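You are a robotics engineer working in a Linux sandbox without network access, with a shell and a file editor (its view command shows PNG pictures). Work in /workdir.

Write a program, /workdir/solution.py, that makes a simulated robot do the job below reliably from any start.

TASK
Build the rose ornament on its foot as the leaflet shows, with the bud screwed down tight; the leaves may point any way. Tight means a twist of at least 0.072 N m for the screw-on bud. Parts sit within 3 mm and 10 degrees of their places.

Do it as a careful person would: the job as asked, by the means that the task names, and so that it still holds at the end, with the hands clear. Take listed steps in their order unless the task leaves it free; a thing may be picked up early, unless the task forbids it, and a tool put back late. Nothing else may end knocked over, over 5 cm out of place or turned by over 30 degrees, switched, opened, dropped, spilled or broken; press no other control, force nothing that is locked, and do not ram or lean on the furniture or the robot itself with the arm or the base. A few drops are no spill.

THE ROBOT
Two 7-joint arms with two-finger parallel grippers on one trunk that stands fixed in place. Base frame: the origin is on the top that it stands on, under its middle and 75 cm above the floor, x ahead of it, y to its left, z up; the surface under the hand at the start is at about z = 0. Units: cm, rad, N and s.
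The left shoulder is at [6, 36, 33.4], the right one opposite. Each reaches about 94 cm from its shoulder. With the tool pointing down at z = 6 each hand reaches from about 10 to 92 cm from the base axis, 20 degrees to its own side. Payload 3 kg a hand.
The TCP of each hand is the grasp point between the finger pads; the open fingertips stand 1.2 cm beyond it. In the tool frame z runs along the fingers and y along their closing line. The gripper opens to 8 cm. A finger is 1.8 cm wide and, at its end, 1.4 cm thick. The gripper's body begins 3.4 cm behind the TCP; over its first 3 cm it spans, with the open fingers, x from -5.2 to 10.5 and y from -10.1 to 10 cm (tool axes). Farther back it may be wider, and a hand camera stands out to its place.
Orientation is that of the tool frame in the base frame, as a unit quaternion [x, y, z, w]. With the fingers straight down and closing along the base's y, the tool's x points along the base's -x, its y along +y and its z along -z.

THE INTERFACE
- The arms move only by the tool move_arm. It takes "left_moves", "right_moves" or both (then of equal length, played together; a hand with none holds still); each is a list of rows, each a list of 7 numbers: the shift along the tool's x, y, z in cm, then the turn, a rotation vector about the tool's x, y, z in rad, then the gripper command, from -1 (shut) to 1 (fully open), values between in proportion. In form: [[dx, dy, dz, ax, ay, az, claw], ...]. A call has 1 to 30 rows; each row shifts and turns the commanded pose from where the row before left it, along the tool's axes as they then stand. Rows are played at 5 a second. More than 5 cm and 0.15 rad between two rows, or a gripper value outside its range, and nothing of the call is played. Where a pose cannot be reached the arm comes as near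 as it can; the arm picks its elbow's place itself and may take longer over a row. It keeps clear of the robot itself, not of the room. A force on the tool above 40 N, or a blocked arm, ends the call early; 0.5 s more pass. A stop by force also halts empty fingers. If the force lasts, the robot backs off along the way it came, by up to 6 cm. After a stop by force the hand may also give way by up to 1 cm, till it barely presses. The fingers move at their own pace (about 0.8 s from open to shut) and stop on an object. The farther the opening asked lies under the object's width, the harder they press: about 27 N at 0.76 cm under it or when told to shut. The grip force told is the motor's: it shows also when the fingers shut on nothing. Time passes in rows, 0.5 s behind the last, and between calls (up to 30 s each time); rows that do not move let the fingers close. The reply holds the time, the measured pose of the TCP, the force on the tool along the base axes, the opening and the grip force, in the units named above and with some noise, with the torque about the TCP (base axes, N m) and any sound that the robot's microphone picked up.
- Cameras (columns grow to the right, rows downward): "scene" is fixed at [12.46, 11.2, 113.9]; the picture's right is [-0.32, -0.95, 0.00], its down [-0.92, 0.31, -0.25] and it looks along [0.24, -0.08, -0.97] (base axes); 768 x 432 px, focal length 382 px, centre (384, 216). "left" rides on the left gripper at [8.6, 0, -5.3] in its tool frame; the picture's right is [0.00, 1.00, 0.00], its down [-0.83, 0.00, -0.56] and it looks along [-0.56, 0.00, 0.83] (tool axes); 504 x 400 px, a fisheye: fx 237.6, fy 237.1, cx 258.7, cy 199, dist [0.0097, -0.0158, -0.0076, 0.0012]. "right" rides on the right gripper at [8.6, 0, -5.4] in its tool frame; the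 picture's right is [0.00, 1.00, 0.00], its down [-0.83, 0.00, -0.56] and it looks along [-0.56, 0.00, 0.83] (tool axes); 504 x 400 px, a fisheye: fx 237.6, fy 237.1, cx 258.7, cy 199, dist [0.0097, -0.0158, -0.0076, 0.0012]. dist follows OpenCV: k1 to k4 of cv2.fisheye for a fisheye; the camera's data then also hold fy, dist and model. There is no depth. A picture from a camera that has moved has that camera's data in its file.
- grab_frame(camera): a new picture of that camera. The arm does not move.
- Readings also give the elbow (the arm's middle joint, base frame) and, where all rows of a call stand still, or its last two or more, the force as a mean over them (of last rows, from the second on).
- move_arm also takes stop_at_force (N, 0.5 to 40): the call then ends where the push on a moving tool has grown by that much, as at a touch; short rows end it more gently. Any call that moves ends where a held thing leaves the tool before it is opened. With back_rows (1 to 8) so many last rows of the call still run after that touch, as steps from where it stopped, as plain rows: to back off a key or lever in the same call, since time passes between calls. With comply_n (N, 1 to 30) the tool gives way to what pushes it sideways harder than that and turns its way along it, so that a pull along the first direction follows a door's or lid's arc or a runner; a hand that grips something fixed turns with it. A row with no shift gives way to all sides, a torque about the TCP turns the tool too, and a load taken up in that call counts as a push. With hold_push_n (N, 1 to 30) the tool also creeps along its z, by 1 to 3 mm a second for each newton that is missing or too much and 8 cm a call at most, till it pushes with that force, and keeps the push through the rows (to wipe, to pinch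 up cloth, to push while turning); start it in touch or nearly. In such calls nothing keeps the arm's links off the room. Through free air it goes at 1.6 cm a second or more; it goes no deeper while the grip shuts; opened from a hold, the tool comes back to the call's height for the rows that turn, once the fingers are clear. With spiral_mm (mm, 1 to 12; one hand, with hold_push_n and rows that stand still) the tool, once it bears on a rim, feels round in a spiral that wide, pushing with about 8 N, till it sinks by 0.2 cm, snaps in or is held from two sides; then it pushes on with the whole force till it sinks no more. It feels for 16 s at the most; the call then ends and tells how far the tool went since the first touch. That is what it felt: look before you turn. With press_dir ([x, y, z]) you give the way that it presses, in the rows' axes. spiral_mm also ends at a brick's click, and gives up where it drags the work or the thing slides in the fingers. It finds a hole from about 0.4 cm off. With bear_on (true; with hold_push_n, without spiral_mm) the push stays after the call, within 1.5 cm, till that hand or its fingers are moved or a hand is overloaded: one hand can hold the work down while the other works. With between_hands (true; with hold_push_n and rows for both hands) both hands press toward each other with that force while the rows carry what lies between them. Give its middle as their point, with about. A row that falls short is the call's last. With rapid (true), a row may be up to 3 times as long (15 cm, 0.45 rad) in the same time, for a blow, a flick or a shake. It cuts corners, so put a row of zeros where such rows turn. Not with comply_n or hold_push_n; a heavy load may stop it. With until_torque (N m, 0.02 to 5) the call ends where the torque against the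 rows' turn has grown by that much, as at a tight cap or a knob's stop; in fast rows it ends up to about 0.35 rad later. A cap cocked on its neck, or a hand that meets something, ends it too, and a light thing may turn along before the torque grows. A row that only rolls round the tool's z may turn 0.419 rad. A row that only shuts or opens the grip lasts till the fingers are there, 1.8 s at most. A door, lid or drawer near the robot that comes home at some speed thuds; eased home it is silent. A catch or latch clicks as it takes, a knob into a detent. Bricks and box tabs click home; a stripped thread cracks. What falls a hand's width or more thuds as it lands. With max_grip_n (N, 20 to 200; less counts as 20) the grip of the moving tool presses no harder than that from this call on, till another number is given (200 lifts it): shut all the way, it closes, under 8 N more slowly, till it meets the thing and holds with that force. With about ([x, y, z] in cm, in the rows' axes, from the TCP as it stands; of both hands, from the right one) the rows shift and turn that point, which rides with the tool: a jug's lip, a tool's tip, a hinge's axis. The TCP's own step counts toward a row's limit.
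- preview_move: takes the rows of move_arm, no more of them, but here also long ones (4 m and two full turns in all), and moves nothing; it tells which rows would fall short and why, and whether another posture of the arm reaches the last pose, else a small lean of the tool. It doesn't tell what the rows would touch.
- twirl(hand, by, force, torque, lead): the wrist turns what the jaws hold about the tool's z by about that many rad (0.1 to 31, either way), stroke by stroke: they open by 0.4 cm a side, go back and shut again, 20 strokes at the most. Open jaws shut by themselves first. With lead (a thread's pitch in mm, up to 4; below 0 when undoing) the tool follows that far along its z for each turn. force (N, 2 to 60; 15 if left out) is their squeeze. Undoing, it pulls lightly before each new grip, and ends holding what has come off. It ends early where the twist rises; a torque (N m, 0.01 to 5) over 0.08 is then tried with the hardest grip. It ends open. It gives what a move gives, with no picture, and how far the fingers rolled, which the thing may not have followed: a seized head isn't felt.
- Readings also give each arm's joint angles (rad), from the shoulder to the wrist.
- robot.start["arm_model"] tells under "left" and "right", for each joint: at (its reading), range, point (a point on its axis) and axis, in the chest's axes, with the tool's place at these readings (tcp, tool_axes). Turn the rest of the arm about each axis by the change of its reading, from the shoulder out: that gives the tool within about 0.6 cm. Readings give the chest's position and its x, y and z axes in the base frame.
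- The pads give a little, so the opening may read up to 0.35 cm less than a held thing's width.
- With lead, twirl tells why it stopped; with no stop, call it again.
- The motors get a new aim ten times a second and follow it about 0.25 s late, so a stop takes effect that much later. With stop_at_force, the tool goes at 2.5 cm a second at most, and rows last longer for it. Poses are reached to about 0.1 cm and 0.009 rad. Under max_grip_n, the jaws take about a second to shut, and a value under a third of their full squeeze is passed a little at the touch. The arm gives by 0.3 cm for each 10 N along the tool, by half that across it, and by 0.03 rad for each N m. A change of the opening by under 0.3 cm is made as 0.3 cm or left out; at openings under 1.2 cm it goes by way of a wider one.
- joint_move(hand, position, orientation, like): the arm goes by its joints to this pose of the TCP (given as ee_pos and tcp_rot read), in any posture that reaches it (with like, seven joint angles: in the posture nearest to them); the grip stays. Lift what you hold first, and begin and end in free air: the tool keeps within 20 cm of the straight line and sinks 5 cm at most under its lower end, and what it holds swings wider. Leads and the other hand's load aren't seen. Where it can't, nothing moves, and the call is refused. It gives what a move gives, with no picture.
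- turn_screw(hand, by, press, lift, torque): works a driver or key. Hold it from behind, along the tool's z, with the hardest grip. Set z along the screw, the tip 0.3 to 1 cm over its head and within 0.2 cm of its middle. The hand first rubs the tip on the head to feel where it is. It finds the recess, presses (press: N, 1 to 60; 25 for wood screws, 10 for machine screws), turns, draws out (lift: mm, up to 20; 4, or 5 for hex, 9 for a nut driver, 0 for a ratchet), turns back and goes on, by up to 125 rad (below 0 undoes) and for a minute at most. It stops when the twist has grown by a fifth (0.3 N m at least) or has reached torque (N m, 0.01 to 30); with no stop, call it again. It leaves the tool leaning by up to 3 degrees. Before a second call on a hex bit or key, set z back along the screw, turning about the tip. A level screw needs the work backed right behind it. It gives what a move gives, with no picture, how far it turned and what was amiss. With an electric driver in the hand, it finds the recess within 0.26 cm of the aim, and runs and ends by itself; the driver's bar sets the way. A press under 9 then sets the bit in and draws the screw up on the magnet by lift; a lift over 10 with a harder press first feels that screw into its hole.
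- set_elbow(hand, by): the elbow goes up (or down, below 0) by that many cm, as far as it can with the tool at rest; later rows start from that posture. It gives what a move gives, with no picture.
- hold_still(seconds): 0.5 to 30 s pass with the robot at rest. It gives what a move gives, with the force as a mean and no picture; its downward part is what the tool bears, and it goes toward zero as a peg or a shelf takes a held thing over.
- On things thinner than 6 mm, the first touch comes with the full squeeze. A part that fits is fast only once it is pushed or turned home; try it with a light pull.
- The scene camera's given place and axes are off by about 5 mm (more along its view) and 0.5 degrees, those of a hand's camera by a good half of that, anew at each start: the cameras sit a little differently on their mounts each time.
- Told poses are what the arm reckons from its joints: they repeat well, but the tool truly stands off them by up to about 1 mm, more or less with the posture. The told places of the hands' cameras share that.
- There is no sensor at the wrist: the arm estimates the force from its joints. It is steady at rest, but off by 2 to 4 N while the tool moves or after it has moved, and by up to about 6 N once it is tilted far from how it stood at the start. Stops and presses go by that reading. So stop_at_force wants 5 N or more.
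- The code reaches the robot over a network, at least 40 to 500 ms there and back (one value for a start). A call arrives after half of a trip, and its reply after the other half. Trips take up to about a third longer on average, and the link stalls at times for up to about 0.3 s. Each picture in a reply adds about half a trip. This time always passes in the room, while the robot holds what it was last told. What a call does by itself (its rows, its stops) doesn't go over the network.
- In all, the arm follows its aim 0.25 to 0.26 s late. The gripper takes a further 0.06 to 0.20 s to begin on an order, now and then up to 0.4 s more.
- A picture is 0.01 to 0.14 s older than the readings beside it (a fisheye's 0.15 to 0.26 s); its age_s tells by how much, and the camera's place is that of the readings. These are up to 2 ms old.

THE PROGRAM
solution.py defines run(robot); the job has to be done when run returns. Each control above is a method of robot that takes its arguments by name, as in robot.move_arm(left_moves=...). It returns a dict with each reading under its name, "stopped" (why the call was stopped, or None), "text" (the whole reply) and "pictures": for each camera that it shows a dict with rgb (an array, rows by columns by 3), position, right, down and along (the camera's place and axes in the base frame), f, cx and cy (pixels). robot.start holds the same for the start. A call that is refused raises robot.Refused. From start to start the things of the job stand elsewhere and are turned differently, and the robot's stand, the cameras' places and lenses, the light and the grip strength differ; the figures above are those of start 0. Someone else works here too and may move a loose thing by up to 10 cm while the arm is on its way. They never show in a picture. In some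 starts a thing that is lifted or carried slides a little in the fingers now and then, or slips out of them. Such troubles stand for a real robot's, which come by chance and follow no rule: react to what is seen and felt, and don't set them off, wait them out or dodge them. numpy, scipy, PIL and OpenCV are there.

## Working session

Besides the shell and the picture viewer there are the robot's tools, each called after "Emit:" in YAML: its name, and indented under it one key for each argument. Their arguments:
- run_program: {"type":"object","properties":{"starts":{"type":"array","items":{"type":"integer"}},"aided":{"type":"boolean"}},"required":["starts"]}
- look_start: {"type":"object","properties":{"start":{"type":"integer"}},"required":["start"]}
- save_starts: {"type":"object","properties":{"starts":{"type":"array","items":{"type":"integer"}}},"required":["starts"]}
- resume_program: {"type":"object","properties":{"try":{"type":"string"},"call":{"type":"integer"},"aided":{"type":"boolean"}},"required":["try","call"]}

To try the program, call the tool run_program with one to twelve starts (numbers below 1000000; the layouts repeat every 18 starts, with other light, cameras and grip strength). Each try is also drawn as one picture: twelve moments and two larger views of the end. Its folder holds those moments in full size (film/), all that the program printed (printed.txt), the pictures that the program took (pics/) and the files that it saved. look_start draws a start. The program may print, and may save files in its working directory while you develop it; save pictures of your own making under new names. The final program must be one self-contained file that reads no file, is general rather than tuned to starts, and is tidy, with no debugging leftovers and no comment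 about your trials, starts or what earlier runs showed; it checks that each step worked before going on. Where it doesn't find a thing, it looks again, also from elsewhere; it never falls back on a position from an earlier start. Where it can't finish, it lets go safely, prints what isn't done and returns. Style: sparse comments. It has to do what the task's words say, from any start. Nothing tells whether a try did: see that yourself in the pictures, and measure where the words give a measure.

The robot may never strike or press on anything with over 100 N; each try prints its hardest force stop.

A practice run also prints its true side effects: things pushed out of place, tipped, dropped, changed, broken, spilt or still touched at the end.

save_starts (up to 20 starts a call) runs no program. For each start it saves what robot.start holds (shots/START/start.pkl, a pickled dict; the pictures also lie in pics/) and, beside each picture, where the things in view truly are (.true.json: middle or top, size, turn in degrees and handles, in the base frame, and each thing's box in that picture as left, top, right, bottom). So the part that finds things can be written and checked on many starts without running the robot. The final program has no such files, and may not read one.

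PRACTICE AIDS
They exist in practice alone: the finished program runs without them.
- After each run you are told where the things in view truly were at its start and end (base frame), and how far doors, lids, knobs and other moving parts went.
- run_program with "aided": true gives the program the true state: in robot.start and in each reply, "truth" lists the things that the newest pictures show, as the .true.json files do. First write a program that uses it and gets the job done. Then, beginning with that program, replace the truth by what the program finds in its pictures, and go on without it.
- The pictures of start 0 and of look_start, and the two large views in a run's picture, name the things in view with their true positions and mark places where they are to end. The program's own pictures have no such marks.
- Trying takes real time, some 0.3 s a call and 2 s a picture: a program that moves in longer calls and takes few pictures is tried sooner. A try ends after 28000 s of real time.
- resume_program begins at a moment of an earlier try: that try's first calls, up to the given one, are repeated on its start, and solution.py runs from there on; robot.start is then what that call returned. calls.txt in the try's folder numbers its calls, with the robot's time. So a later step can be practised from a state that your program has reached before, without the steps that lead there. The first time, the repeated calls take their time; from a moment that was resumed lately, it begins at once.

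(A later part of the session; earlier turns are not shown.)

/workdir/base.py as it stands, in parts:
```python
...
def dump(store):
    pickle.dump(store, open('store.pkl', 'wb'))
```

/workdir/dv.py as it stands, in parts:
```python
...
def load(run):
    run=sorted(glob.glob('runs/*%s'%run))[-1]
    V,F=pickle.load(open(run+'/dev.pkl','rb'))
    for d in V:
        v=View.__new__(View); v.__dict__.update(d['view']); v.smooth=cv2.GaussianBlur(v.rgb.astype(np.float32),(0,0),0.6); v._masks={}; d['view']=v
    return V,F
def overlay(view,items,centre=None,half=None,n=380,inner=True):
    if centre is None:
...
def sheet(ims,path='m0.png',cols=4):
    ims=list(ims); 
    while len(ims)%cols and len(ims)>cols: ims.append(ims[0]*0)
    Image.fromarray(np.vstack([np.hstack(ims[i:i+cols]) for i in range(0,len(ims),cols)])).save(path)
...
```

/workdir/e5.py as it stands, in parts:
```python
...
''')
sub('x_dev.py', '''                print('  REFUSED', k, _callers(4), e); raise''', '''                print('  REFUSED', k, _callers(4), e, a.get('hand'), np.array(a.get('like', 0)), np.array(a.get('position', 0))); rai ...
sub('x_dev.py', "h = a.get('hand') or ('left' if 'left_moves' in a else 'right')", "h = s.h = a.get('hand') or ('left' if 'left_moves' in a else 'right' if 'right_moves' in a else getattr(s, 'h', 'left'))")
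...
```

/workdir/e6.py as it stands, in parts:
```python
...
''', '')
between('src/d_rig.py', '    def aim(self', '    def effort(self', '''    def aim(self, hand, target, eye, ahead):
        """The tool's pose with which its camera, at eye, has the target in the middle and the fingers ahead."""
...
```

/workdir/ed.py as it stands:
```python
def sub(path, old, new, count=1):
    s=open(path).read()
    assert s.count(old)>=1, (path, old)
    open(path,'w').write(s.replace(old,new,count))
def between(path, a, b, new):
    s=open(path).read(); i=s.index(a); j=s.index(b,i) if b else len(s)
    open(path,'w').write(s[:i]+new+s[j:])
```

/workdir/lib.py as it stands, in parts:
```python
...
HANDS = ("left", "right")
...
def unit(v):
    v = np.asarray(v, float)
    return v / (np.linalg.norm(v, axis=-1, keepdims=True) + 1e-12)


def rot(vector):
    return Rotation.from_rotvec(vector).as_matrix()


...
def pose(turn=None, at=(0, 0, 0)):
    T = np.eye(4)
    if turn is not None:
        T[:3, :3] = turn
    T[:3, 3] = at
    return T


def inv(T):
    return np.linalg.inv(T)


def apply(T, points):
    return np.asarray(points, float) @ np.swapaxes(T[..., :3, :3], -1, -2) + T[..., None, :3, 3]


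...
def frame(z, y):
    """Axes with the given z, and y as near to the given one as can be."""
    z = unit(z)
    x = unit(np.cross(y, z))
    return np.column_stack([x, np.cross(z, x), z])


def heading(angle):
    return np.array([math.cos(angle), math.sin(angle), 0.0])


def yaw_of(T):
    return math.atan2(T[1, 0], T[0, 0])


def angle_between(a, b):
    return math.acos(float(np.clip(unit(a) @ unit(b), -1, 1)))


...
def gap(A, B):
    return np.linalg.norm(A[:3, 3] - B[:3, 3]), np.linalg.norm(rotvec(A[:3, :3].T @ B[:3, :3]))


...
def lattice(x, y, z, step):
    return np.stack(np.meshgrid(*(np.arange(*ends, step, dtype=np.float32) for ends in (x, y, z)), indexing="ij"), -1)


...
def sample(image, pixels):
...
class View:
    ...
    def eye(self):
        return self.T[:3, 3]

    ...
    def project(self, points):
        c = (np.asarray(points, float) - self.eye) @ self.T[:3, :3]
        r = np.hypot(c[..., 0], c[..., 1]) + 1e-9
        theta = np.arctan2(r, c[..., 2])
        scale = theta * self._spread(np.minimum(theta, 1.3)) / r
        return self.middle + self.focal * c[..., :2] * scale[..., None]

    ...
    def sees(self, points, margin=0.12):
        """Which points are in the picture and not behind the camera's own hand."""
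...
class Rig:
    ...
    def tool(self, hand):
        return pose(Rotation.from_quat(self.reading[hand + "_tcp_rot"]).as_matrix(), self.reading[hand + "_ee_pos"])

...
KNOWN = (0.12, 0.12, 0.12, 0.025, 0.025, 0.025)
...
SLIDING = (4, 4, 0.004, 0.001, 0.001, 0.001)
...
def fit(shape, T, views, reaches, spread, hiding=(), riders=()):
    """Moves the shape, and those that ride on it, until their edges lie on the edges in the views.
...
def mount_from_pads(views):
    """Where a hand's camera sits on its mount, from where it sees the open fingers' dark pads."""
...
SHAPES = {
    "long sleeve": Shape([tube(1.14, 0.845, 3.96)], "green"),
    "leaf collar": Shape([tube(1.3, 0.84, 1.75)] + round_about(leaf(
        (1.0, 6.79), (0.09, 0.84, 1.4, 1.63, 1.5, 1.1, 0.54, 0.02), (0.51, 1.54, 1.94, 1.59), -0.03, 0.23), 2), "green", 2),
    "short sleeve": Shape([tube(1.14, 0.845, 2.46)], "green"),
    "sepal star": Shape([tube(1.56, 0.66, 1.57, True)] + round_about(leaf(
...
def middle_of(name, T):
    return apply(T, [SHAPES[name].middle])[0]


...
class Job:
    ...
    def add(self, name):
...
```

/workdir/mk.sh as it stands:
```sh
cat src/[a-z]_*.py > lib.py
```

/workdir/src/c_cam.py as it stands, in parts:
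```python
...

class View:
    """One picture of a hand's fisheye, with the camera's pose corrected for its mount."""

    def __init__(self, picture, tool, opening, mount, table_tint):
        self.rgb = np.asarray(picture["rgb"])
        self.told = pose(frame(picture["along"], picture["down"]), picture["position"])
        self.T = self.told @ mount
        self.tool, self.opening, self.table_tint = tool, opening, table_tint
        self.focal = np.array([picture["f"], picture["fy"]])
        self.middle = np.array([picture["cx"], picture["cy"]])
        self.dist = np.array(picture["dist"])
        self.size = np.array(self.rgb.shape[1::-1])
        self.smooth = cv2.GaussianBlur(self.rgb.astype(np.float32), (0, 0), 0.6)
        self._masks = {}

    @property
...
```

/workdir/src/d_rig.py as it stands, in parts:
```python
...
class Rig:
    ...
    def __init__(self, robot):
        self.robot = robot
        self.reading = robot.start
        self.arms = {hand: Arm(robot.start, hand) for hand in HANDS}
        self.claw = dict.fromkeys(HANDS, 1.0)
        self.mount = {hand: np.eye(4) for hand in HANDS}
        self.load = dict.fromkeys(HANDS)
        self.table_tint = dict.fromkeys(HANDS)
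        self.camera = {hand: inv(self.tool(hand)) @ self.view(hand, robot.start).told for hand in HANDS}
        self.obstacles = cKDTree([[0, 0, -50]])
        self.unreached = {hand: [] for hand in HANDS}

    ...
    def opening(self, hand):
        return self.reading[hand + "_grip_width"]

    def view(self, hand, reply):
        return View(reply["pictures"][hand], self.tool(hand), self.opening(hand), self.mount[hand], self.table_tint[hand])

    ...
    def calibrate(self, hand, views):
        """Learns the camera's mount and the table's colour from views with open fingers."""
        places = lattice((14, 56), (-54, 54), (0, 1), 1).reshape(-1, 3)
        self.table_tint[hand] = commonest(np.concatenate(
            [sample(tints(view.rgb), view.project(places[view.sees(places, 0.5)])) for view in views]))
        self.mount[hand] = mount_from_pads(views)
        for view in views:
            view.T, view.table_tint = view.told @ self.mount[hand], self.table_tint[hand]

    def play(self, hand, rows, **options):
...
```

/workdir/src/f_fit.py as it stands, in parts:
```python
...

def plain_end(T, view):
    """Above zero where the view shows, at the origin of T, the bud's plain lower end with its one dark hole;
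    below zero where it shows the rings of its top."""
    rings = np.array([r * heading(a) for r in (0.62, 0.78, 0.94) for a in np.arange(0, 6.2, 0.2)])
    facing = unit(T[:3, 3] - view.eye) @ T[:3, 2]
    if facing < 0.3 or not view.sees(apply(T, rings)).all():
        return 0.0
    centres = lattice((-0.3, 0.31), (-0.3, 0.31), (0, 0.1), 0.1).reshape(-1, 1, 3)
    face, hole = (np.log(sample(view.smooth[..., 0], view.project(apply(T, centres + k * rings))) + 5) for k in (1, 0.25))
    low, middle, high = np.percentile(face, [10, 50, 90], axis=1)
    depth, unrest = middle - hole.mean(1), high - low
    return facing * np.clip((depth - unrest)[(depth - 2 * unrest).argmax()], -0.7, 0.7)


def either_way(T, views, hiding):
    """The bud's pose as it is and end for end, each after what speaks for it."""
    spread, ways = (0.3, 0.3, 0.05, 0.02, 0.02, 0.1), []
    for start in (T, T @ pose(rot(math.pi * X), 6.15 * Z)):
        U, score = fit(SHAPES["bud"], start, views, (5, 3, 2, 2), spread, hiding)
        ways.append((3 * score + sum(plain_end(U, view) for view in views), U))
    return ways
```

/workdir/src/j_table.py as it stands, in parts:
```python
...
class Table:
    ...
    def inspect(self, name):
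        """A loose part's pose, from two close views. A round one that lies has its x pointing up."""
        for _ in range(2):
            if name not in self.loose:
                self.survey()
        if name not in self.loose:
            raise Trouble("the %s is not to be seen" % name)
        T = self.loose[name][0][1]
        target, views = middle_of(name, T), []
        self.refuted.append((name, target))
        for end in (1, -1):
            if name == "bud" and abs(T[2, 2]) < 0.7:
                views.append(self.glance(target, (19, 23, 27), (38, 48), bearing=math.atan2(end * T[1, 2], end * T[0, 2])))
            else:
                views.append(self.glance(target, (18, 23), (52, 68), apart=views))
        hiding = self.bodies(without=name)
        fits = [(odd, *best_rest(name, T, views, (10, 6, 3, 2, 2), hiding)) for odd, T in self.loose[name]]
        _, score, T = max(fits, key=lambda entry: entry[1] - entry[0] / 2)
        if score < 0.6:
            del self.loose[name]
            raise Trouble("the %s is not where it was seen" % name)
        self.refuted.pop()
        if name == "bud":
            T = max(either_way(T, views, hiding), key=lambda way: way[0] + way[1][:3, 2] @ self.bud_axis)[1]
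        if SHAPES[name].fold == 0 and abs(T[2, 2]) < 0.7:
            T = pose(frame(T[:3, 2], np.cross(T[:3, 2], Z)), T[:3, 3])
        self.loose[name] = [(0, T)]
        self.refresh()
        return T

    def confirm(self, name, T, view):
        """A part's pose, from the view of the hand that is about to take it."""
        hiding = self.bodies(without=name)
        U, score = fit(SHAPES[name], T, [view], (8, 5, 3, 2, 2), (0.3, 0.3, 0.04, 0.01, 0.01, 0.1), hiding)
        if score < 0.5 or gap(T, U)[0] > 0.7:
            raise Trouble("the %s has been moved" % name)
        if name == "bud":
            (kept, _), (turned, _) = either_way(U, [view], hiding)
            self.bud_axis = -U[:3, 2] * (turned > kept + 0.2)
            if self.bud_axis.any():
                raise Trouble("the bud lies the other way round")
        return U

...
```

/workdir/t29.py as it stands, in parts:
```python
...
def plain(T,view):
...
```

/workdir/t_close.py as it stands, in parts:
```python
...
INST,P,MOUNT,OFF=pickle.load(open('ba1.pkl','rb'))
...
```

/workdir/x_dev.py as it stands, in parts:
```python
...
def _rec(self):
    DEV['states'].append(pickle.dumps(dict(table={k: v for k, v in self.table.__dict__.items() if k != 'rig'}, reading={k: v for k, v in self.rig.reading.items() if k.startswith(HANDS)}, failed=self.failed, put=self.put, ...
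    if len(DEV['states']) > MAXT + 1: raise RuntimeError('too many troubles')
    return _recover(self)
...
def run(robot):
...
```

```bash
cd /workdir; cat start0/pics/000_left.json | head -c 700; echo; cat > t45.py <<'E'
from dv import *
from multiprocessing import Pool
def one(run):
    V,F=load(run); out={}
    for mode in ('told','rigid'):
        for h in HANDS:
            vs=[d['view'] for d in V if d['hand']==h]
            c=inv(vs[0].tool)@vs[0].told0 if hasattr(vs[0],'told0') else inv(vs[0].tool)@vs[0].told
            for v in vs:
                if not hasattr(v,'told0'): v.told0=v.told.copy()
                v.told=v.told0.copy()
                if mode=='rigid': v.told[:3,3]=(v.tool@c)[:3,3]
                v.T=v.told
            m=mount_from_pads(vs[:4])
            for v in vs: v.T=v.told@m
        for who,name,T,ids,sc in F:
            if min(ids)<0 or sc<0.65: continue
            d=V[ids[0]]; t=d['truth'].get(name)
            if who.startswith('confirm') and name in('long sleeve','short sleeve','bud'):
                U,s=fit(SHAPES[name],T,[d['view']],(8,5,3,2,2),(0.3,0.3,0.04,0.01,0.01,0.1))
                out.setdefault((mode,'confirm',d['hand']),[]).append((middle_of(name,U)-t['centre'])[:2])
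            if who.startswith('fit_ornament<foot_shift') and name=='foot':
                U,s=fit(SHAPES[name],T,[d['view']],(5,3,2,2),SLIDING,(),[(SHAPES['stem'],np.eye(4))])
                if s>0.6: out.setdefault((mode,'foot',d['hand']),[]).append((U[:3,3]-t['centre'])[:2])
    return out
if __name__=='__main__':
    runs=[r[5:] for r in sorted(glob.glob('runs/031*')+glob.glob('runs/028*'))]
    A={}
    with Pool(2) as P:
        for r in P.imap(one,runs):
            for k,v in r.items(): A.setdefault(k,[]).extend(v)
    for k in sorted(A,key=lambda k:k[::-1]): e=np.array(A[k]); print(k,len(e),'mean',np.round(e.mean(0),3),'rms %.3f'%np.sqrt((e**2).sum(1).mean()),'max %.2f'%np.linalg.norm(e,axis=1).max())
E
time python3 t45.py
```

```text
{"position": [39.88, -1.4, 41.07], "right": [0.0016, 1.0, -0.0004], "down": [0.8268, -0.001, 0.5624], "along": [0.5624, -0.0012, -0.8268], "f": 237.6, "cx": 258.7, "cy": 199.0, "fy": 237.1, "dist": [0.0097, -0.0158, -0.0076, 0.0012], "model": "fisheye", "age_s": 0.232}
('rigid', 'confirm', 'left') 13 mean [-0.02  0.01] rms 0.089 max 0.16
('told', 'confirm', 'left') 13 mean [0.   0.01] rms 0.139 max 0.23
('rigid', 'foot', 'left') 40 mean [0.01 0.03] rms 0.128 max 0.31
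('told', 'foot', 'left') 41 mean [0.03 0.05] rms 0.187 max 0.34
('rigid', 'confirm', 'right') 17 mean [ 0.03 -0.03] rms 0.119 max 0.23
('told', 'confirm', 'right') 17 mean [0.05 0.01] rms 0.140 max 0.26
('rigid', 'foot', 'right') 41 mean [ 0.06 -0.  ] rms 0.157 max 0.33
('told', 'foot', 'right') 42 mean [-0.02 -0.03] rms 0.176 max 0.31
real	0m8.083s
user	0m13.830s
sys	0m1.461s
```

```bash
cd /workdir; python3 - <<'E'
from ed import *
sub('src/c_cam.py','''    """One picture of a hand's fisheye, with the camera's pose corrected for its mount."""

    def __init__(self, picture, tool, opening, mount, table_tint):
        self.rgb = np.asarray(picture["rgb"])
        self.told = pose(frame(picture["along"], picture["down"]), picture["position"])
        self.T = self.told @ mount
''','''    """One picture of a hand's fisheye, whose place in the tool's axes is given."""

    def __init__(self, picture, tool, opening, camera, table_tint):
        self.rgb = np.asarray(picture["rgb"])
        self.T = pose(told_pose(picture)[:3, :3], (tool @ camera)[:3, 3])
''')
sub('src/c_cam.py','''class View:''','''def told_pose(picture):
    return pose(frame(picture["along"], picture["down"]), picture["position"])


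class View:''')
sub('src/d_rig.py','''        self.mount = {hand: np.eye(4) for hand in HANDS}
''','')
sub('src/d_rig.py','self.view(hand, robot.start).told','told_pose(robot.start["pictures"][hand])')
sub('src/d_rig.py','self.opening(hand), self.mount[hand], self','self.opening(hand), self.camera[hand], self')
sub('src/d_rig.py','''        self.mount[hand] = mount_from_pads(views)
        for view in views:
            view.T, view.table_tint = view.told @ self.mount[hand], self.table_tint[hand]
''','''        mount = mount_from_pads(views)
        self.camera[hand] = self.camera[hand] @ mount
        for view in views:
            view.T, view.table_tint = view.T @ mount, self.table_tint[hand]
''')
sub('x_dev.py','mount=self.rig.mount','camera=self.rig.camera')
sub('dv.py','''    return V,F
def overlay''','''    if hasattr(V[0]['view'],'told'):
        for h in HANDS:
            vs=[d['view'] for d in V if d['hand']==h]; c=inv(vs[0].tool)@vs[0].told
            for v in vs: v.T=pose(v.told[:3,:3],(v.tool@c)[:3,3])
            m=mount_from_pads(vs[:4])
            for v in vs: v.T=v.T@m
    return V,F
def overlay''')
E
./mk.sh; grep -n "rig.view(hand, rig.robot.start)" src/*; cat > t46.py <<'E'
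from dv import *
from multiprocessing import Pool
def rel(name,T,v,tr):
    t=tr.get(name)
    return '%s t%.0f/%s'%((middle_of(name,T)-t['centre'])@v.tool[:3,:3],math.degrees(angle_between(T[:3,2],Z)),t['tilt'])
def one(run):
    V,F=load(run); foot=None; built={}; out=[]; last={}; seen=set(); conf={}
    for k,(who,name,T,vs,sc) in enumerate(F):
        if name=='foot' and sc>0.6: foot=pose(rot(yaw_of(T)*Z),T[:3,3]*[1,1,0])
        if who.startswith('on_stem') and sc>0.6: built[name]=T
        if who.startswith('in_hand') and vs[0] not in seen and vs[0]>=0:
            seen.add(vs[0]); v=V[vs[0]]['view']
            if name not in NAMES or 'thread' in who: continue
            E=T if 'take' in who else v.tool@inv(last[name]); s='%s #%d %s %s'%(run[-7:],k,name[:5],who[8:12])
            A,a=fit(SHAPES[name],E,[v],(5,3,2,2),KNOWN); B,b=fit(SHAPES[name],E,[v],(14,9,6,3,2,2),(0.8,0.8,0.8,0.3,0.3,0.3))
            s+=' | %.2f(%.2f/%.1f) %.2f(%.1f/%.0f)'%(a,gap(A,E)[0],math.degrees(gap(A,E)[1]),b,gap(B,E)[0],math.degrees(gap(B,E)[1]))
            out.append(s+' '+rel(name,A,v,V[vs[0]]['truth']))
            last[name]=inv(A)@v.tool
    return '\n'.join(out)
NAMES=sys.argv[1].split(',')
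if __name__=='__main__':
    runs=[r[5:] for r in sorted(glob.glob('runs/031*')+glob.glob('runs/028*'))]
    with Pool(2) as P:
        for r in P.imap(one,runs): print(r)
E
python3 t46.py bud
```

```text
src/j_table.py:80:                own.append(rig.view(hand, rig.robot.start))
start55 #7 bud take | 0.76(0.03/0.1) 0.50(0.5/6) [ 0.03 -0.08 -0.03] t90/89
start55 #9 bud shif | 0.81(0.02/0.0) 0.80(0.3/2) [ 0.11  0.   -0.03] t90/89
start55 #154 bud take | 0.70(0.05/0.4) 0.69(0.3/2) [ 0.31  0.08 -0.12] t89/89
start55 #156 bud put_ | 0.81(0.03/0.1) 0.61(0.4/6) [ 0.19  0.05 -0.15] t0/1
start59 #15 bud take | 0.83(0.04/0.1) 0.74(0.1/1) [-0.03  0.02 -0.03] t90/89
start59 #17 bud shif | 0.85(0.03/0.2) 0.87(0.1/2) [-0.05  0.07 -0.  ] t90/89
start59 #121 bud take | 0.17(0.00/0.0) 0.88(0.5/1) [-0.33  0.03 -0.42] t89/89
start59 #123 bud shif | 0.22(0.01/0.0) 0.87(0.4/1) [-0.28  0.03 -0.39] t90/90
start59 #129 bud take | 0.81(0.04/0.3) 0.67(1.0/9) [-0.07 -0.06 -0.04] t90/89
start59 #131 bud put_ | 0.78(0.03/0.1) 0.56(0.4/3) [-0.05 -0.07 -0.05] t0/1
start64 #152 bud take | 0.81(0.05/0.6) 0.51(1.3/12) [-0.06 -0.1   0.08] t89/89
start64 #154 bud put_ | 0.82(0.02/0.0) 0.64(0.4/0) [-0.09 -0.    0.02] t0/1
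start69 #126 bud take | 0.58(0.03/0.2) 0.46(0.6/9) [ 0.16 -0.06 -0.15] t90/89
start69 #143 bud take | 0.46(0.01/0.1) 0.40(0.5/4) [ 0.25  0.   -0.24] t90/89
start69 #160 bud take | 0.60(0.01/0.1) 0.52(0.5/7) [ 0.16  0.04 -0.13] t90/89
start69 #162 bud shif | 0.59(0.02/0.0) 0.42(0.5/8) [ 0.27  0.04 -0.09] t90/89
start69 #168 bud take | 0.52(0.03/0.1) 0.66(0.6/6) [ 0.15 -0.04 -0.15] t92/89
start69 #170 bud put_ | 0.60(0.02/0.2) 0.61(0.5/1) [ 0.1  -0.06 -0.19] t7/174
start69 #258 bud take | 0.55(0.03/0.2) 0.63(0.6/6) [ 0.24  0.02 -0.13] t92/89
start69 #260 bud put_ | 0.59(0.03/0.2) 0.59(0.6/4) [ 0.1   0.01 -0.14] t0/179
start69 #287 bud take | 0.81(0.06/0.4) 0.86(0.2/1) [ 0.05 -0.04 -0.07] t89/89
start69 #289 bud shif | 0.83(0.04/0.2) 0.73(0.1/1) [ 0.11 -0.05  0.04] t89/89
start69 #305 bud take | 0.81(0.07/0.5) 0.76(0.7/5) [-0.13 -0.01  0.13] t89/89
start69 #307 bud put_ | 0.81(0.04/0.1) 0.52(0.4/1) [-0.11  0.07  0.09] t1/1
start71 #114 bud take | 0.78(0.05/0.8) 0.77(0.2/3) [-0.   -0.06 -0.02] t89/89
start71 #116 bud put_ | 0.77(0.03/0.1) 0.77(0.3/3) [-0.06 -0.07  0.  ] t3/2
start73 #9 bud take | 0.86(0.02/0.3) 0.64(0.1/4) [ 0.04 -0.05  0.03] t90/89
start73 #11 bud shif | 0.85(0.02/0.3) 0.71(0.1/1) [-0.01 -0.05 -0.05] t90/89
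start73 #135 bud take | 0.85(0.07/0.4) 0.87(0.1/2) [-0.02 -0.05 -0.04] t89/89
start73 #137 bud shif | 0.86(0.02/0.2) 0.84(0.1/1) [-0.1  -0.03  0.06] t89/89
start73 #145 bud take | 0.83(0.06/0.4) 0.84(0.1/0) [-0.07 -0.12  0.02] t89/89
start73 #147 bud put_ | 0.87(0.03/0.1) 0.60(0.3/1) [-0.   -0.11 -0.03] t0/1
start73 #165 bud take | 0.83(0.04/0.5) 0.74(0.3/2) [ 0.06 -0.11  0.  ] t89/89
start73 #167 bud put_ | 0.69(0.06/0.2) 0.58(0.7/8) [-0.17 -0.12 -0.1 ] t1/2
start73 #257 bud take | 0.68(0.05/0.3) 0.82(0.4/3) [-0.17 -0.06 -0.15] t88/85
start73 #259 bud put_ | 0.54(0.03/0.1) 0.49(0.4/5) [-0.24 -0.07 -0.2 ] t3/2
start73 #288 bud take | 0.80(0.02/0.3) 0.79(0.1/0) [ 0.1  -0.11 -0.06] t88/89
start73 #290 bud put_ | 0.84(0.05/0.2) 0.50(0.4/3) [-0.03 -0.02 -0.1 ] t0/2

start83 #93 bud take | 0.77(0.02/0.2) 0.66(0.3/5) [ 0.01  0.01 -0.  ] t90/89
start83 #95 bud shif | 0.78(0.02/0.1) 0.67(0.2/4) [ 0.05  0.08 -0.02] t90/89
start83 #103 bud take | 0.75(0.08/0.8) 0.63(0.8/7) [-0.02 -0.07 -0.01] t90/89
start83 #105 bud put_ | 0.81(0.02/0.2) 0.61(0.3/0) [ 0.02  0.01 -0.13] t1/1
start83 #123 bud take | 0.70(0.07/0.1) 0.89(0.3/3) [ 0.07 -0.05 -0.06] t90/89
start83 #125 bud shif | 0.73(0.05/0.1) 0.86(0.3/2) [ 0.06  0.02 -0.01] t90/89
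start83 #133 bud take | 0.84(0.04/0.5) 0.65(0.5/4) [0.05 0.04 0.02] t88/89
start83 #135 bud put_ | 0.82(0.01/0.1) 0.57(0.2/1) [ 0.1   0.08 -0.04] t1/1
start85 #104 bud take | 0.64(0.04/0.1) 0.65(0.7/7) [ 0.12  0.09 -0.06] t87/89
start85 #106 bud shif | 0.76(0.03/0.3) 0.72(0.7/9) [ 0.04  0.09 -0.09] t89/92
start85 #114 bud take | 0.47(0.02/0.3) 0.72(0.3/1) [ 0.19 -0.04 -0.11] t86/89
start85 #133 bud take | 0.77(0.02/0.4) 0.81(0.1/1) [ 0.11 -0.06 -0.04] t88/89
start85 #135 bud put_ | 0.81(0.01/0.1) 0.83(0.2/2) [ 0.17 -0.03 -0.05] t1/1
start87 #115 bud take | 0.45(0.04/0.2) 0.70(0.3/2) [0.08 0.   0.1 ] t99/99
start87 #117 bud shif | 0.41(0.04/0.2) 0.77(0.3/6) [-0.01 -0.01  0.04] t91/90
start87 #125 bud take | 0.84(0.05/0.1) 0.77(0.5/4) [-0.17  0.01  0.02] t89/89
start87 #127 bud put_ | 0.85(0.04/0.1) 0.52(0.6/7) [-0.01  0.   -0.07] t0/0
start87 #146 bud take | 0.84(0.05/0.2) 0.71(0.6/5) [-0.08  0.08 -0.08] t89/89
start87 #148 bud put_ | 0.84(0.03/0.1) 0.52(0.5/8) [-0.04  0.06 -0.  ] t0/1
start87 #167 bud take | 0.81(0.05/0.1) 0.74(0.6/5) [-0.08  0.02 -0.03] t90/89
start87 #169 bud put_ | 0.79(0.02/0.1) 0.65(0.4/1) [ 0.01 -0.09 -0.04] t0/1
start87 #207 bud take | 0.80(0.07/0.2) 0.76(0.7/6) [-0.08 -0.02  0.01] t90/89
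start87 #209 bud put_ | 0.83(0.03/0.1) 0.55(0.2/1) [-0.04 -0.05 -0.04] t0/0
start89 #98 bud take | 0.86(0.06/0.6) 0.77(0.4/5) [ 0.07  0.02 -0.01] t89/89
start89 #100 bud put_ | 0.81(0.01/0.0) 0.57(0.5/4) [ 0.01  0.02 -0.07] t1/1
start89 #118 bud take | 0.83(0.06/0.6) 0.80(0.2/2) [ 0.11  0.04 -0.02] t89/89
start89 #120 bud put_ | 0.77(0.02/0.3) 0.50(0.4/6) [ 0.16  0.03 -0.04] t1/0
```

```bash
cd /workdir; cat t28.py; cat t30.py; ls runs; python3 - <<'E'
import pickle,glob
for r in sorted(glob.glob('runs/*/dev.pkl')): print(r[5:-8],end=' ')
E
```

```text
from dv import *
import os
out=[]
for d in sorted(glob.glob('runs/*/dev.pkl')):
    run=d.split('/')[1]
    try: V,F=load(run)
    except Exception as e: continue
    for i,f in enumerate(F[:-1]):
        if f[1]=='bud' and f[0].startswith('inspect') and F[i+1][0].startswith('inspect') and F[i+1][1]=='bud' and min(f[3])>=0:
            vs=[V[k]['view'] for k in f[3]]
            nxt=[(g[0],g[2],V[g[3][0]]['view'],g[4]) for g in F[i+2:i+5] if g[1]=='bud' and g[0].startswith(('take','in_hand')) and g[3][0]>=0]
            for v in vs+[n[2] for n in nxt]: v.smooth=None
            out.append(dict(run=run,i=i,T=(f[2],F[i+1][2]),sc=(f[4],F[i+1][4]),views=vs,truth=V[f[3][-1]]['truth'].get('bud'),nxt=nxt))
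pickle.dump(out,open('buds.pkl','wb')); print(len(out))
from t29 import *
for b in B:
    if b['run'][:3]<'024' and b['i']%5: continue
    for who,T,v,sc in b['nxt'][:1]:
        Us=(T,T @ pose(rot(math.pi * X), 6.15 * Z)); r=[fit(SHAPES['bud'],U,[v],(5,3,2,2),(0.3,0.3,0.1,0.02,0.02,0.1)) for U in Us]
        print(b['run'][1:3]+b['run'][-3:],'%.2f/%.2f'%(r[0][1],r[1][1]),'low end:',plain(r[0][0],v),'top end:',plain(r[1][0],v),' hand %.2f'%max([n[3] for n in b['nxt'][1:]]+[0]))
002_start0
003_start0
004_start0
005_start0
006_start19
006_start20
006_start21
006_start22
006_start23
006_start24
006_start25
006_start26
006_start27
006_start28
006_start29
006_start30
007_start0
008_start0
009_start0
010_start0
011_start0
012_start0
013_start0
014_start0
015_start0
016_start0
017_start0
018_start0
019_start36
019_start52
020_start36
020_start52
021_start36
022_start36
023_start54
023_start57
024_start54
024_start57
025_start57
026_start55
026_start56
026_start57
026_start58
026_start59
026_start61
027_start0
028_start55
028_start59
028_start64
028_start69
028_start71
029_start64
030_start0
031_start73
031_start82
031_start83
031_start85
031_start87
031_start89
018_start0 019_start36 019_start52 020_start36 020_start52 023_start54 023_start57 024_start54 024_start57 026_start55 026_start56 026_start57 026_start59 026_start61 028_start55 028_start59 028_start64 028_start69 028_start71 031_start73 031_start82 031_start83 031_start85 031_start87 031_start89 
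```

```bash
cd /workdir; cat > t47.py <<'E'
from dv import *
out=[]
for d in sorted(glob.glob('runs/*/dev.pkl')):
    run=d.split('/')[1]
    if run<'023': continue
    try: V,F=load(run)
    except Exception as e: print(run,e); continue
    seen=set()
    for i,(who,name,T,ids,sc) in enumerate(F):
        if name!='bud' or min(ids)<0 or abs(T[2,2])>0.7: continue
        if who.startswith(('either_way','inspect','confirm','take','in_hand<take')) and not set(ids)<=seen:
            seen|=set(ids); vs=[V[k]['view'] for k in ids]
            U,s=fit(SHAPES['bud'],T,vs,(5,3,2,2),(0.3,0.3,0.1,0.02,0.02,0.1))
            for v in vs: out.append(dict(run=run,i=i,who=who,T=U,sc=s,view=v,truth=V[ids[-1]]['truth'].get('bud')))
for o in out: o['view'].smooth=None; o['view']._masks={}
pickle.dump(out,open('buds2.pkl','wb')); print(len(out))
E
python3 t47.py; cat > t48.py <<'E'
from dv import *
B=pickle.load(open('buds2.pkl','rb'))
def ringed(T,view):
    circle=np.array([heading(a) for a in np.arange(0,6.2,0.2)])
    facing=unit(view.eye-apply(T,[6.15*Z])[0])@T[:3,2]
    centres=lattice((-0.4,0.41),(-0.4,0.41),(0,0.1),0.05).reshape(-1,1,3)
    a,b,c=(np.log(sample(view.smooth[...,0],view.project(apply(T,centres+r*circle+z*Z)))+5) for r,z in ((0.6,6.3),(0.9,6.15),(1.2,6.04)))
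    return facing,np.median(np.minimum(a,c)-b,1).max()
FL=pose(rot(math.pi*X),6.15*Z)
rows=[]
for o in B:
    v=o['view']; v.smooth=cv2.GaussianBlur(v.rgb.astype(np.float32),(0,0),0.6)
    T=max((o['T'],o['T']@FL),key=lambda U:unit(v.eye-apply(U,[6.15*Z])[0])@U[:3,2])
    f,r=ringed(T,v); far=np.linalg.norm(v.eye-apply(T,[6.15*Z])[0])
    c=apply(T,[6.15*Z])[0]; im=overlay(v,[],c,1.9,n=96)
    im=np.clip(255*(im/np.percentile(im[25:70,25:70,0],99))**0.7,0,255).astype(np.uint8)
    im=np.vstack([im,np.full((12,96,3),255,np.uint8)])
    cv2.putText(im,'%.2f f%.2f %d'%(r,f,far),(0,106),0,0.36,(0,0,0),1)
    if f>0.2 and v.sees(c[None])[0]: rows.append((r,im))
rows.sort(key=first); print(len(rows))
sheet([im for r,im in rows],cols=15)
E
python3 t48.py
```

```text
242
202
```

View /workdir/m0.png

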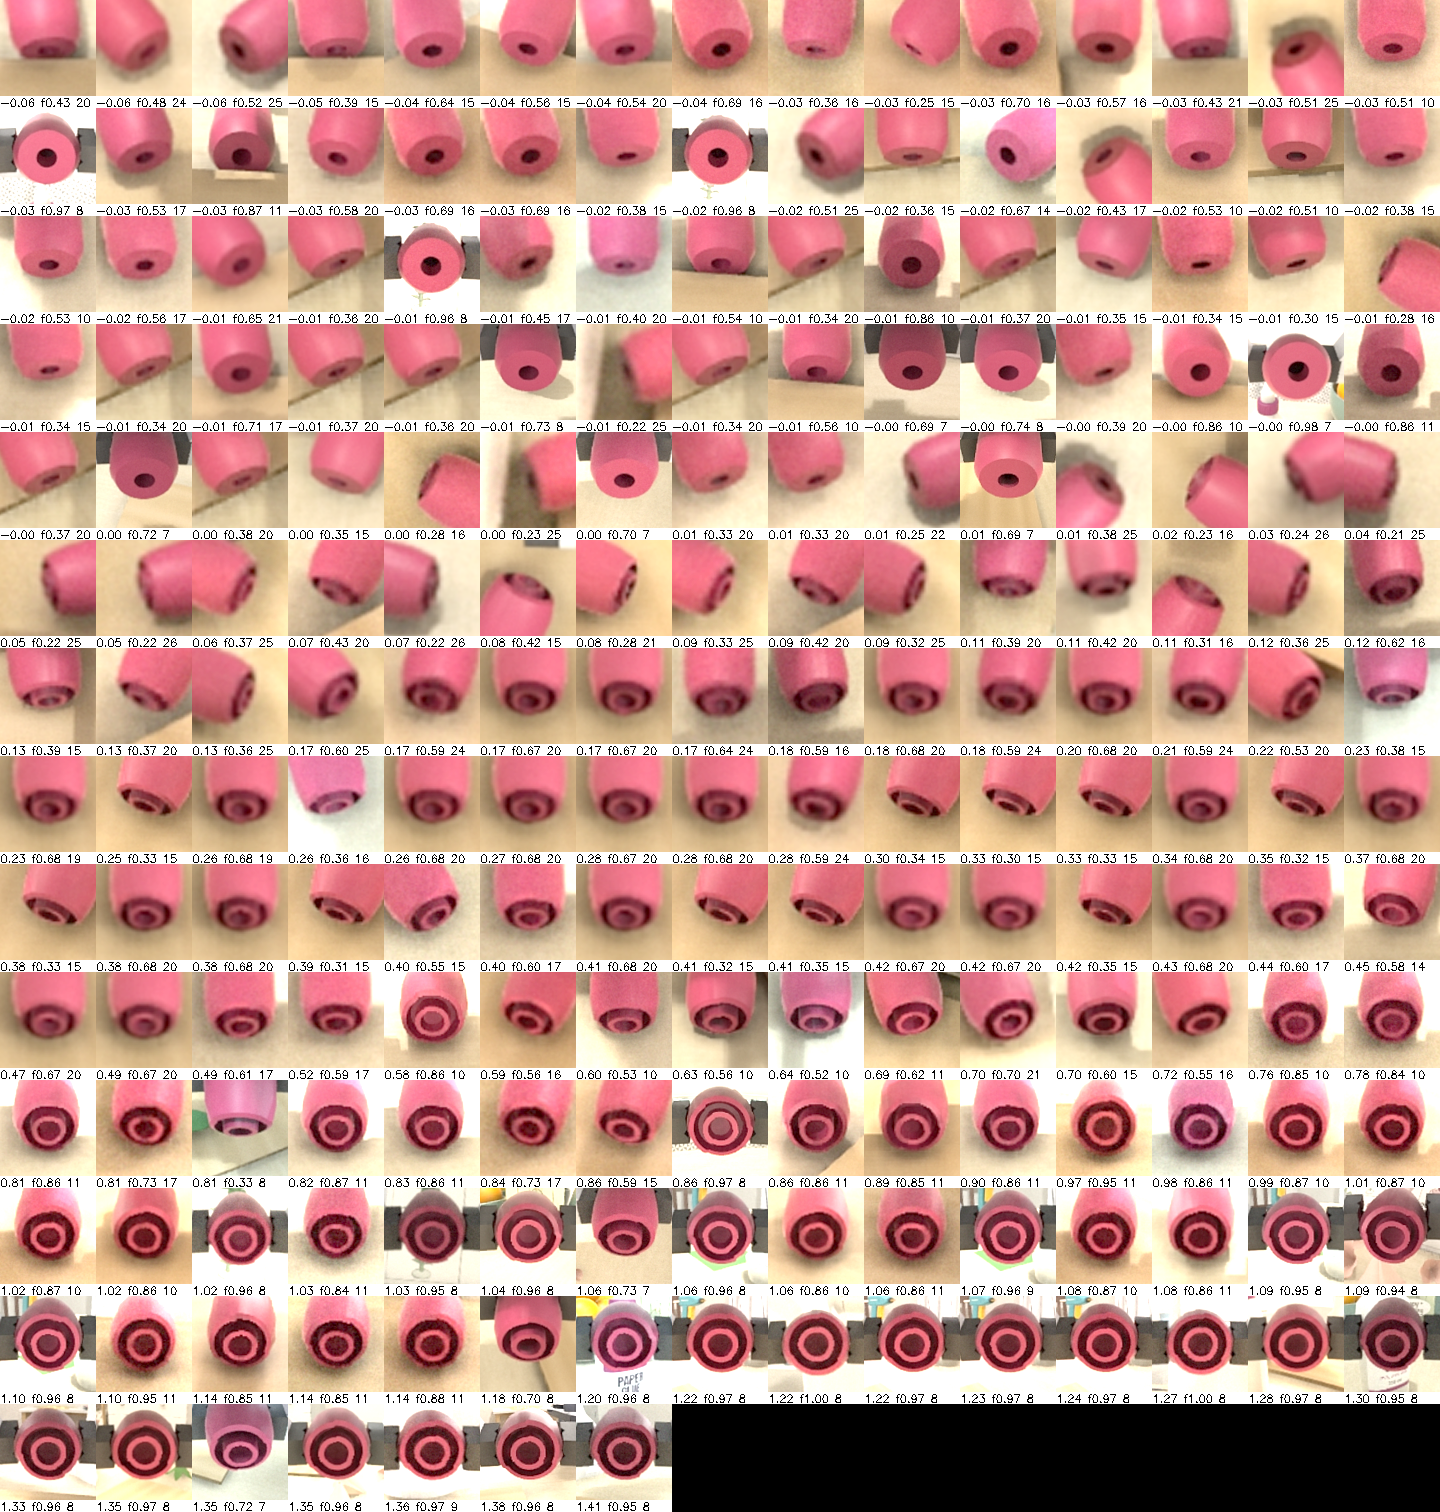

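```bash
cd /workdir; python3 - <<'E'
from ed import *
between('src/f_fit.py','def plain_end(',None,'''def rings_shown(T, view):
    """Above zero if the view shows the rings of the bud's top where T has them, below zero if the end is plain."""
    circle, end = np.array([heading(a) for a in np.arange(0, 6.2, 0.2)]), apply(T, [6.15 * Z])[0]
    facing = unit(view.eye - end) @ T[:3, 2]
    if facing < 0.3 or view.sees(apply(T, 6.15 * Z + circle)).mean() < 0.8:
        return 0.0
    centres = lattice((-0.4, 0.41), (-0.4, 0.41), (0, 0.01), 0.05).reshape(-1, 1, 3)
    inner, groove, outer = (np.log(sample(view.smooth[..., 0], view.project(apply(T, centres + r * circle + z * Z))) + 5)
                            for r, z in ((0.6, 6.3), (0.9, 6.15), (1.2, 6.04)))
    return facing * np.clip(np.median(np.minimum(inner, outer) - groove, 1).max() - 0.04, -0.04, 0.08)


def end_for_end(T):
    return T @ pose(rot(math.pi * X), 6.15 * Z)


def right_way(T, views):
    """Above zero if the bud has its top where T has it, below zero if it lies end for end."""
    return sum(rings_shown(T, view) - rings_shown(end_for_end(T), view) for view in views)
''')
sub('src/j_table.py','''        if name == "bud":
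            T = max(either_way(T, views, hiding), key=lambda way: way[0] + way[1][:3, 2] @ self.bud_axis)[1]
''','''        if name == "bud" and right_way(T, views) + 0.03 * T[:3, 2] @ self.bud_axis < 0:
            T = fit(SHAPES[name], end_for_end(T), views, (5, 3, 2, 2), RESTING, hiding)[0]
''')
sub('src/j_table.py','''(8, 5, 3, 2, 2), (0.3, 0.3, 0.04, 0.01, 0.01, 0.1), hiding)''','''(8, 5, 3, 2, 2), RESTING, hiding)''')
sub('src/j_table.py','''            (kept, _), (turned, _) = either_way(U, [view], hiding)
            self.bud_axis = -U[:3, 2] * (turned > kept + 0.2)
''','''            self.bud_axis = -U[:3, 2] * (right_way(U, [view]) < 0)
''')
sub('src/f_fit.py','KNOWN = ','RESTING = (0.3, 0.3, 0.04, 0.01, 0.01, 0.1)\nKNOWN = ')
E
./mk.sh; python3 t46.py "long sleeve,short sleeve,leaf collar,sepal star,large cup,medium cup,small cup" | grep -v '^$' | awk '{print}' > /tmp/ih.txt; wc -l /tmp/ih.txt; python3 - <<'E'
import re,collections,numpy as np
D=collections.defaultdict(list)
for l in open('/tmp/ih.txt'):
    p=l.split(); m=re.search(r'\| ([\d.]+)\(([\d.]+)/([\d.]+)\) ([\d.]+)\(',l)
    a,b=float(m[1]),float(m[4]); D[p[2]].append((a,b))
    if a<0.68 or b>a+0.08: print(l,end='')
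for k,v in D.items(): v=np.array(v); print(k,len(v),np.percentile(v[:,0],[0,10,50,90]),np.percentile(v[:,1],[0,10,50,90]))
E
```

```text
157 /tmp/ih.txt
start55 #94 short take | 0.62(0.07/0.1) 0.90(0.2/2) [ 0.15 -0.03 -0.13] t1/0
start55 #96 short put_ | 0.67(0.06/0.0) 0.72(0.1/1) [ 0.18 -0.02 -0.14] t2/1
start55 #104 sepal take | 0.78(0.12/1.3) 0.89(0.2/2) [ 0.17 -0.21  0.02] t1/1
start55 #143 small take | 0.61(0.06/0.5) 0.86(0.2/4) [ 0.04 -0.14 -0.07] t1/2
start55 #145 small put_ | 0.63(0.05/0.5) 0.82(0.1/3) [ 0.08 -0.18  0.04] t1/1
start59 #49 short take | 0.71(0.02/0.1) 0.95(0.2/0) [-0.1   0.02 -0.01] t0/0
start59 #51 short put_ | 0.67(0.01/0.1) 0.87(0.2/0) [-0.06  0.08 -0.  ] t0/0
start64 #86 small take | 0.76(0.07/0.8) 0.85(0.1/2) [-0.04 -0.06 -0.14] t20/20
start69 #98 small take | 0.74(0.12/0.6) 0.87(0.2/2) [0.02 0.06 0.08] t1/1
start71 #5 long  take | 0.58(0.07/0.1) 0.90(0.2/1) [-0.08 -0.06 -0.1 ] t0/0
start71 #7 long  put_ | 0.80(0.07/0.1) 0.91(0.1/0) [-0.03 -0.   -0.01] t0/1
start71 #33 short take | 0.82(0.09/0.1) 0.90(0.2/0) [ 0.06  0.04 -0.02] t90/89
start71 #51 short take | 0.72(0.11/0.1) 0.82(0.2/0) [ 0.12  0.04 -0.04] t90/89
start71 #75 large take | 0.69(0.07/1.3) 0.87(0.2/3) [-0.12  0.14 -0.21] t16/15
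start71 #103 small take | 0.74(0.12/0.4) 0.84(0.3/0) [-0.15 -0.04 -0.02] t0/0
start73 #17 long  put_ | 0.83(0.07/0.2) 0.91(0.2/0) [ 0.02 -0.04  0.04] t0/0
start73 #58 short take | 0.79(0.04/0.0) 0.92(0.2/1) [-0.09 -0.13 -0.06] t90/89
start73 #122 small take | 0.47(0.07/0.2) 0.89(0.3/7) [-0.16 -0.14 -0.09] t0/2
start73 #124 small put_ | 0.51(0.03/0.1) 0.86(0.2/7) [-0.09 -0.12 -0.04] t3/0
start82 #35 short take | 0.61(0.04/0.1) 0.92(0.4/1) [-0.24  0.02  0.11] t1/1
start82 #37 short put_ | 0.66(0.02/0.1) 0.89(0.3/1) [-0.19  0.03  0.13] t0/0
start82 #67 mediu take | 0.79(0.12/0.6) 0.91(0.2/2) [0.04 0.19 0.09] t1/2
start83 #5 long  take | 0.83(0.07/0.1) 0.92(0.1/0) [-0.01 -0.08  0.03] t0/0
start85 #36 short take | 0.37(0.00/0.0) 0.56(0.3/13) [-0.36  0.32  0.78] t16/15
start85 #38 short shif | 0.38(0.01/0.0) 0.90(0.8/3) [-0.42  0.33  0.81] t0/4
start85 #91 small take | 0.60(0.11/0.5) 0.85(0.1/4) [-0.09 -0.11  0.12] t1/1
start85 #93 small put_ | 0.58(0.03/0.3) 0.83(0.1/4) [-0.11 -0.04  0.08] t1/1
start87 #5 long  take | 0.39(0.01/0.1) 0.75(0.6/6) [ 0.59  0.01 -1.32] t0/0
start87 #7 long  put_ | 0.28(0.01/0.0) 0.67(0.6/6) [ 0.54  0.05 -1.31] t5/5
start87 #61 large put_ | 0.29(0.03/0.2) 0.86(0.9/8) [-0.1   0.28 -0.77] t0/4
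start87 #87 small take | 0.65(0.04/0.7) 0.81(0.1/3) [-0.18 -0.01 -0.06] t1/1
start87 #89 small put_ | 0.74(0.04/0.7) 0.84(0.1/2) [-0.13  0.03 -0.07] t0/1
start89 #5 long  take | 0.57(0.03/0.0) 0.92(0.2/1) [-0.01 -0.07 -0.23] t0/0
start89 #7 long  put_ | 0.63(0.05/0.1) 0.93(0.2/1) [ 0.09 -0.06 -0.31] t1/1
start89 #33 short take | 0.78(0.06/0.2) 0.92(0.2/1) [-0.09 -0.07  0.04] t90/89
start89 #35 short put_ | 0.74(0.13/0.3) 0.84(0.2/1) [ 0.2   0.01 -0.12] t0/180
start89 #57 large take | 0.64(0.05/1.8) 0.90(0.1/4) [-0.18  0.06 -0.1 ] t15/14
start89 #59 large put_ | 0.52(0.01/0.9) 0.89(0.3/6) [-0.12  0.17 -0.47] t0/2
long 22 [0.28  0.571 0.84  0.919] [0.67  0.793 0.91  0.93 ]
leaf 22 [0.88  0.901 0.91  0.93 ] [0.9  0.92 0.93 0.94]
short 25 [0.37  0.614 0.79  0.88 ] [0.56  0.784 0.89  0.92 ]
sepal 22 [0.78 0.87 0.92 0.93] [0.87  0.89  0.92  0.939]
large 22 [0.29  0.645 0.86  0.89 ] [0.39  0.831 0.88  0.89 ]
mediu 22 [0.79  0.851 0.885 0.909] [0.86  0.87  0.9   0.919]
small 22 [0.47  0.582 0.76  0.849] [0.81  0.821 0.855 0.88 ]
```

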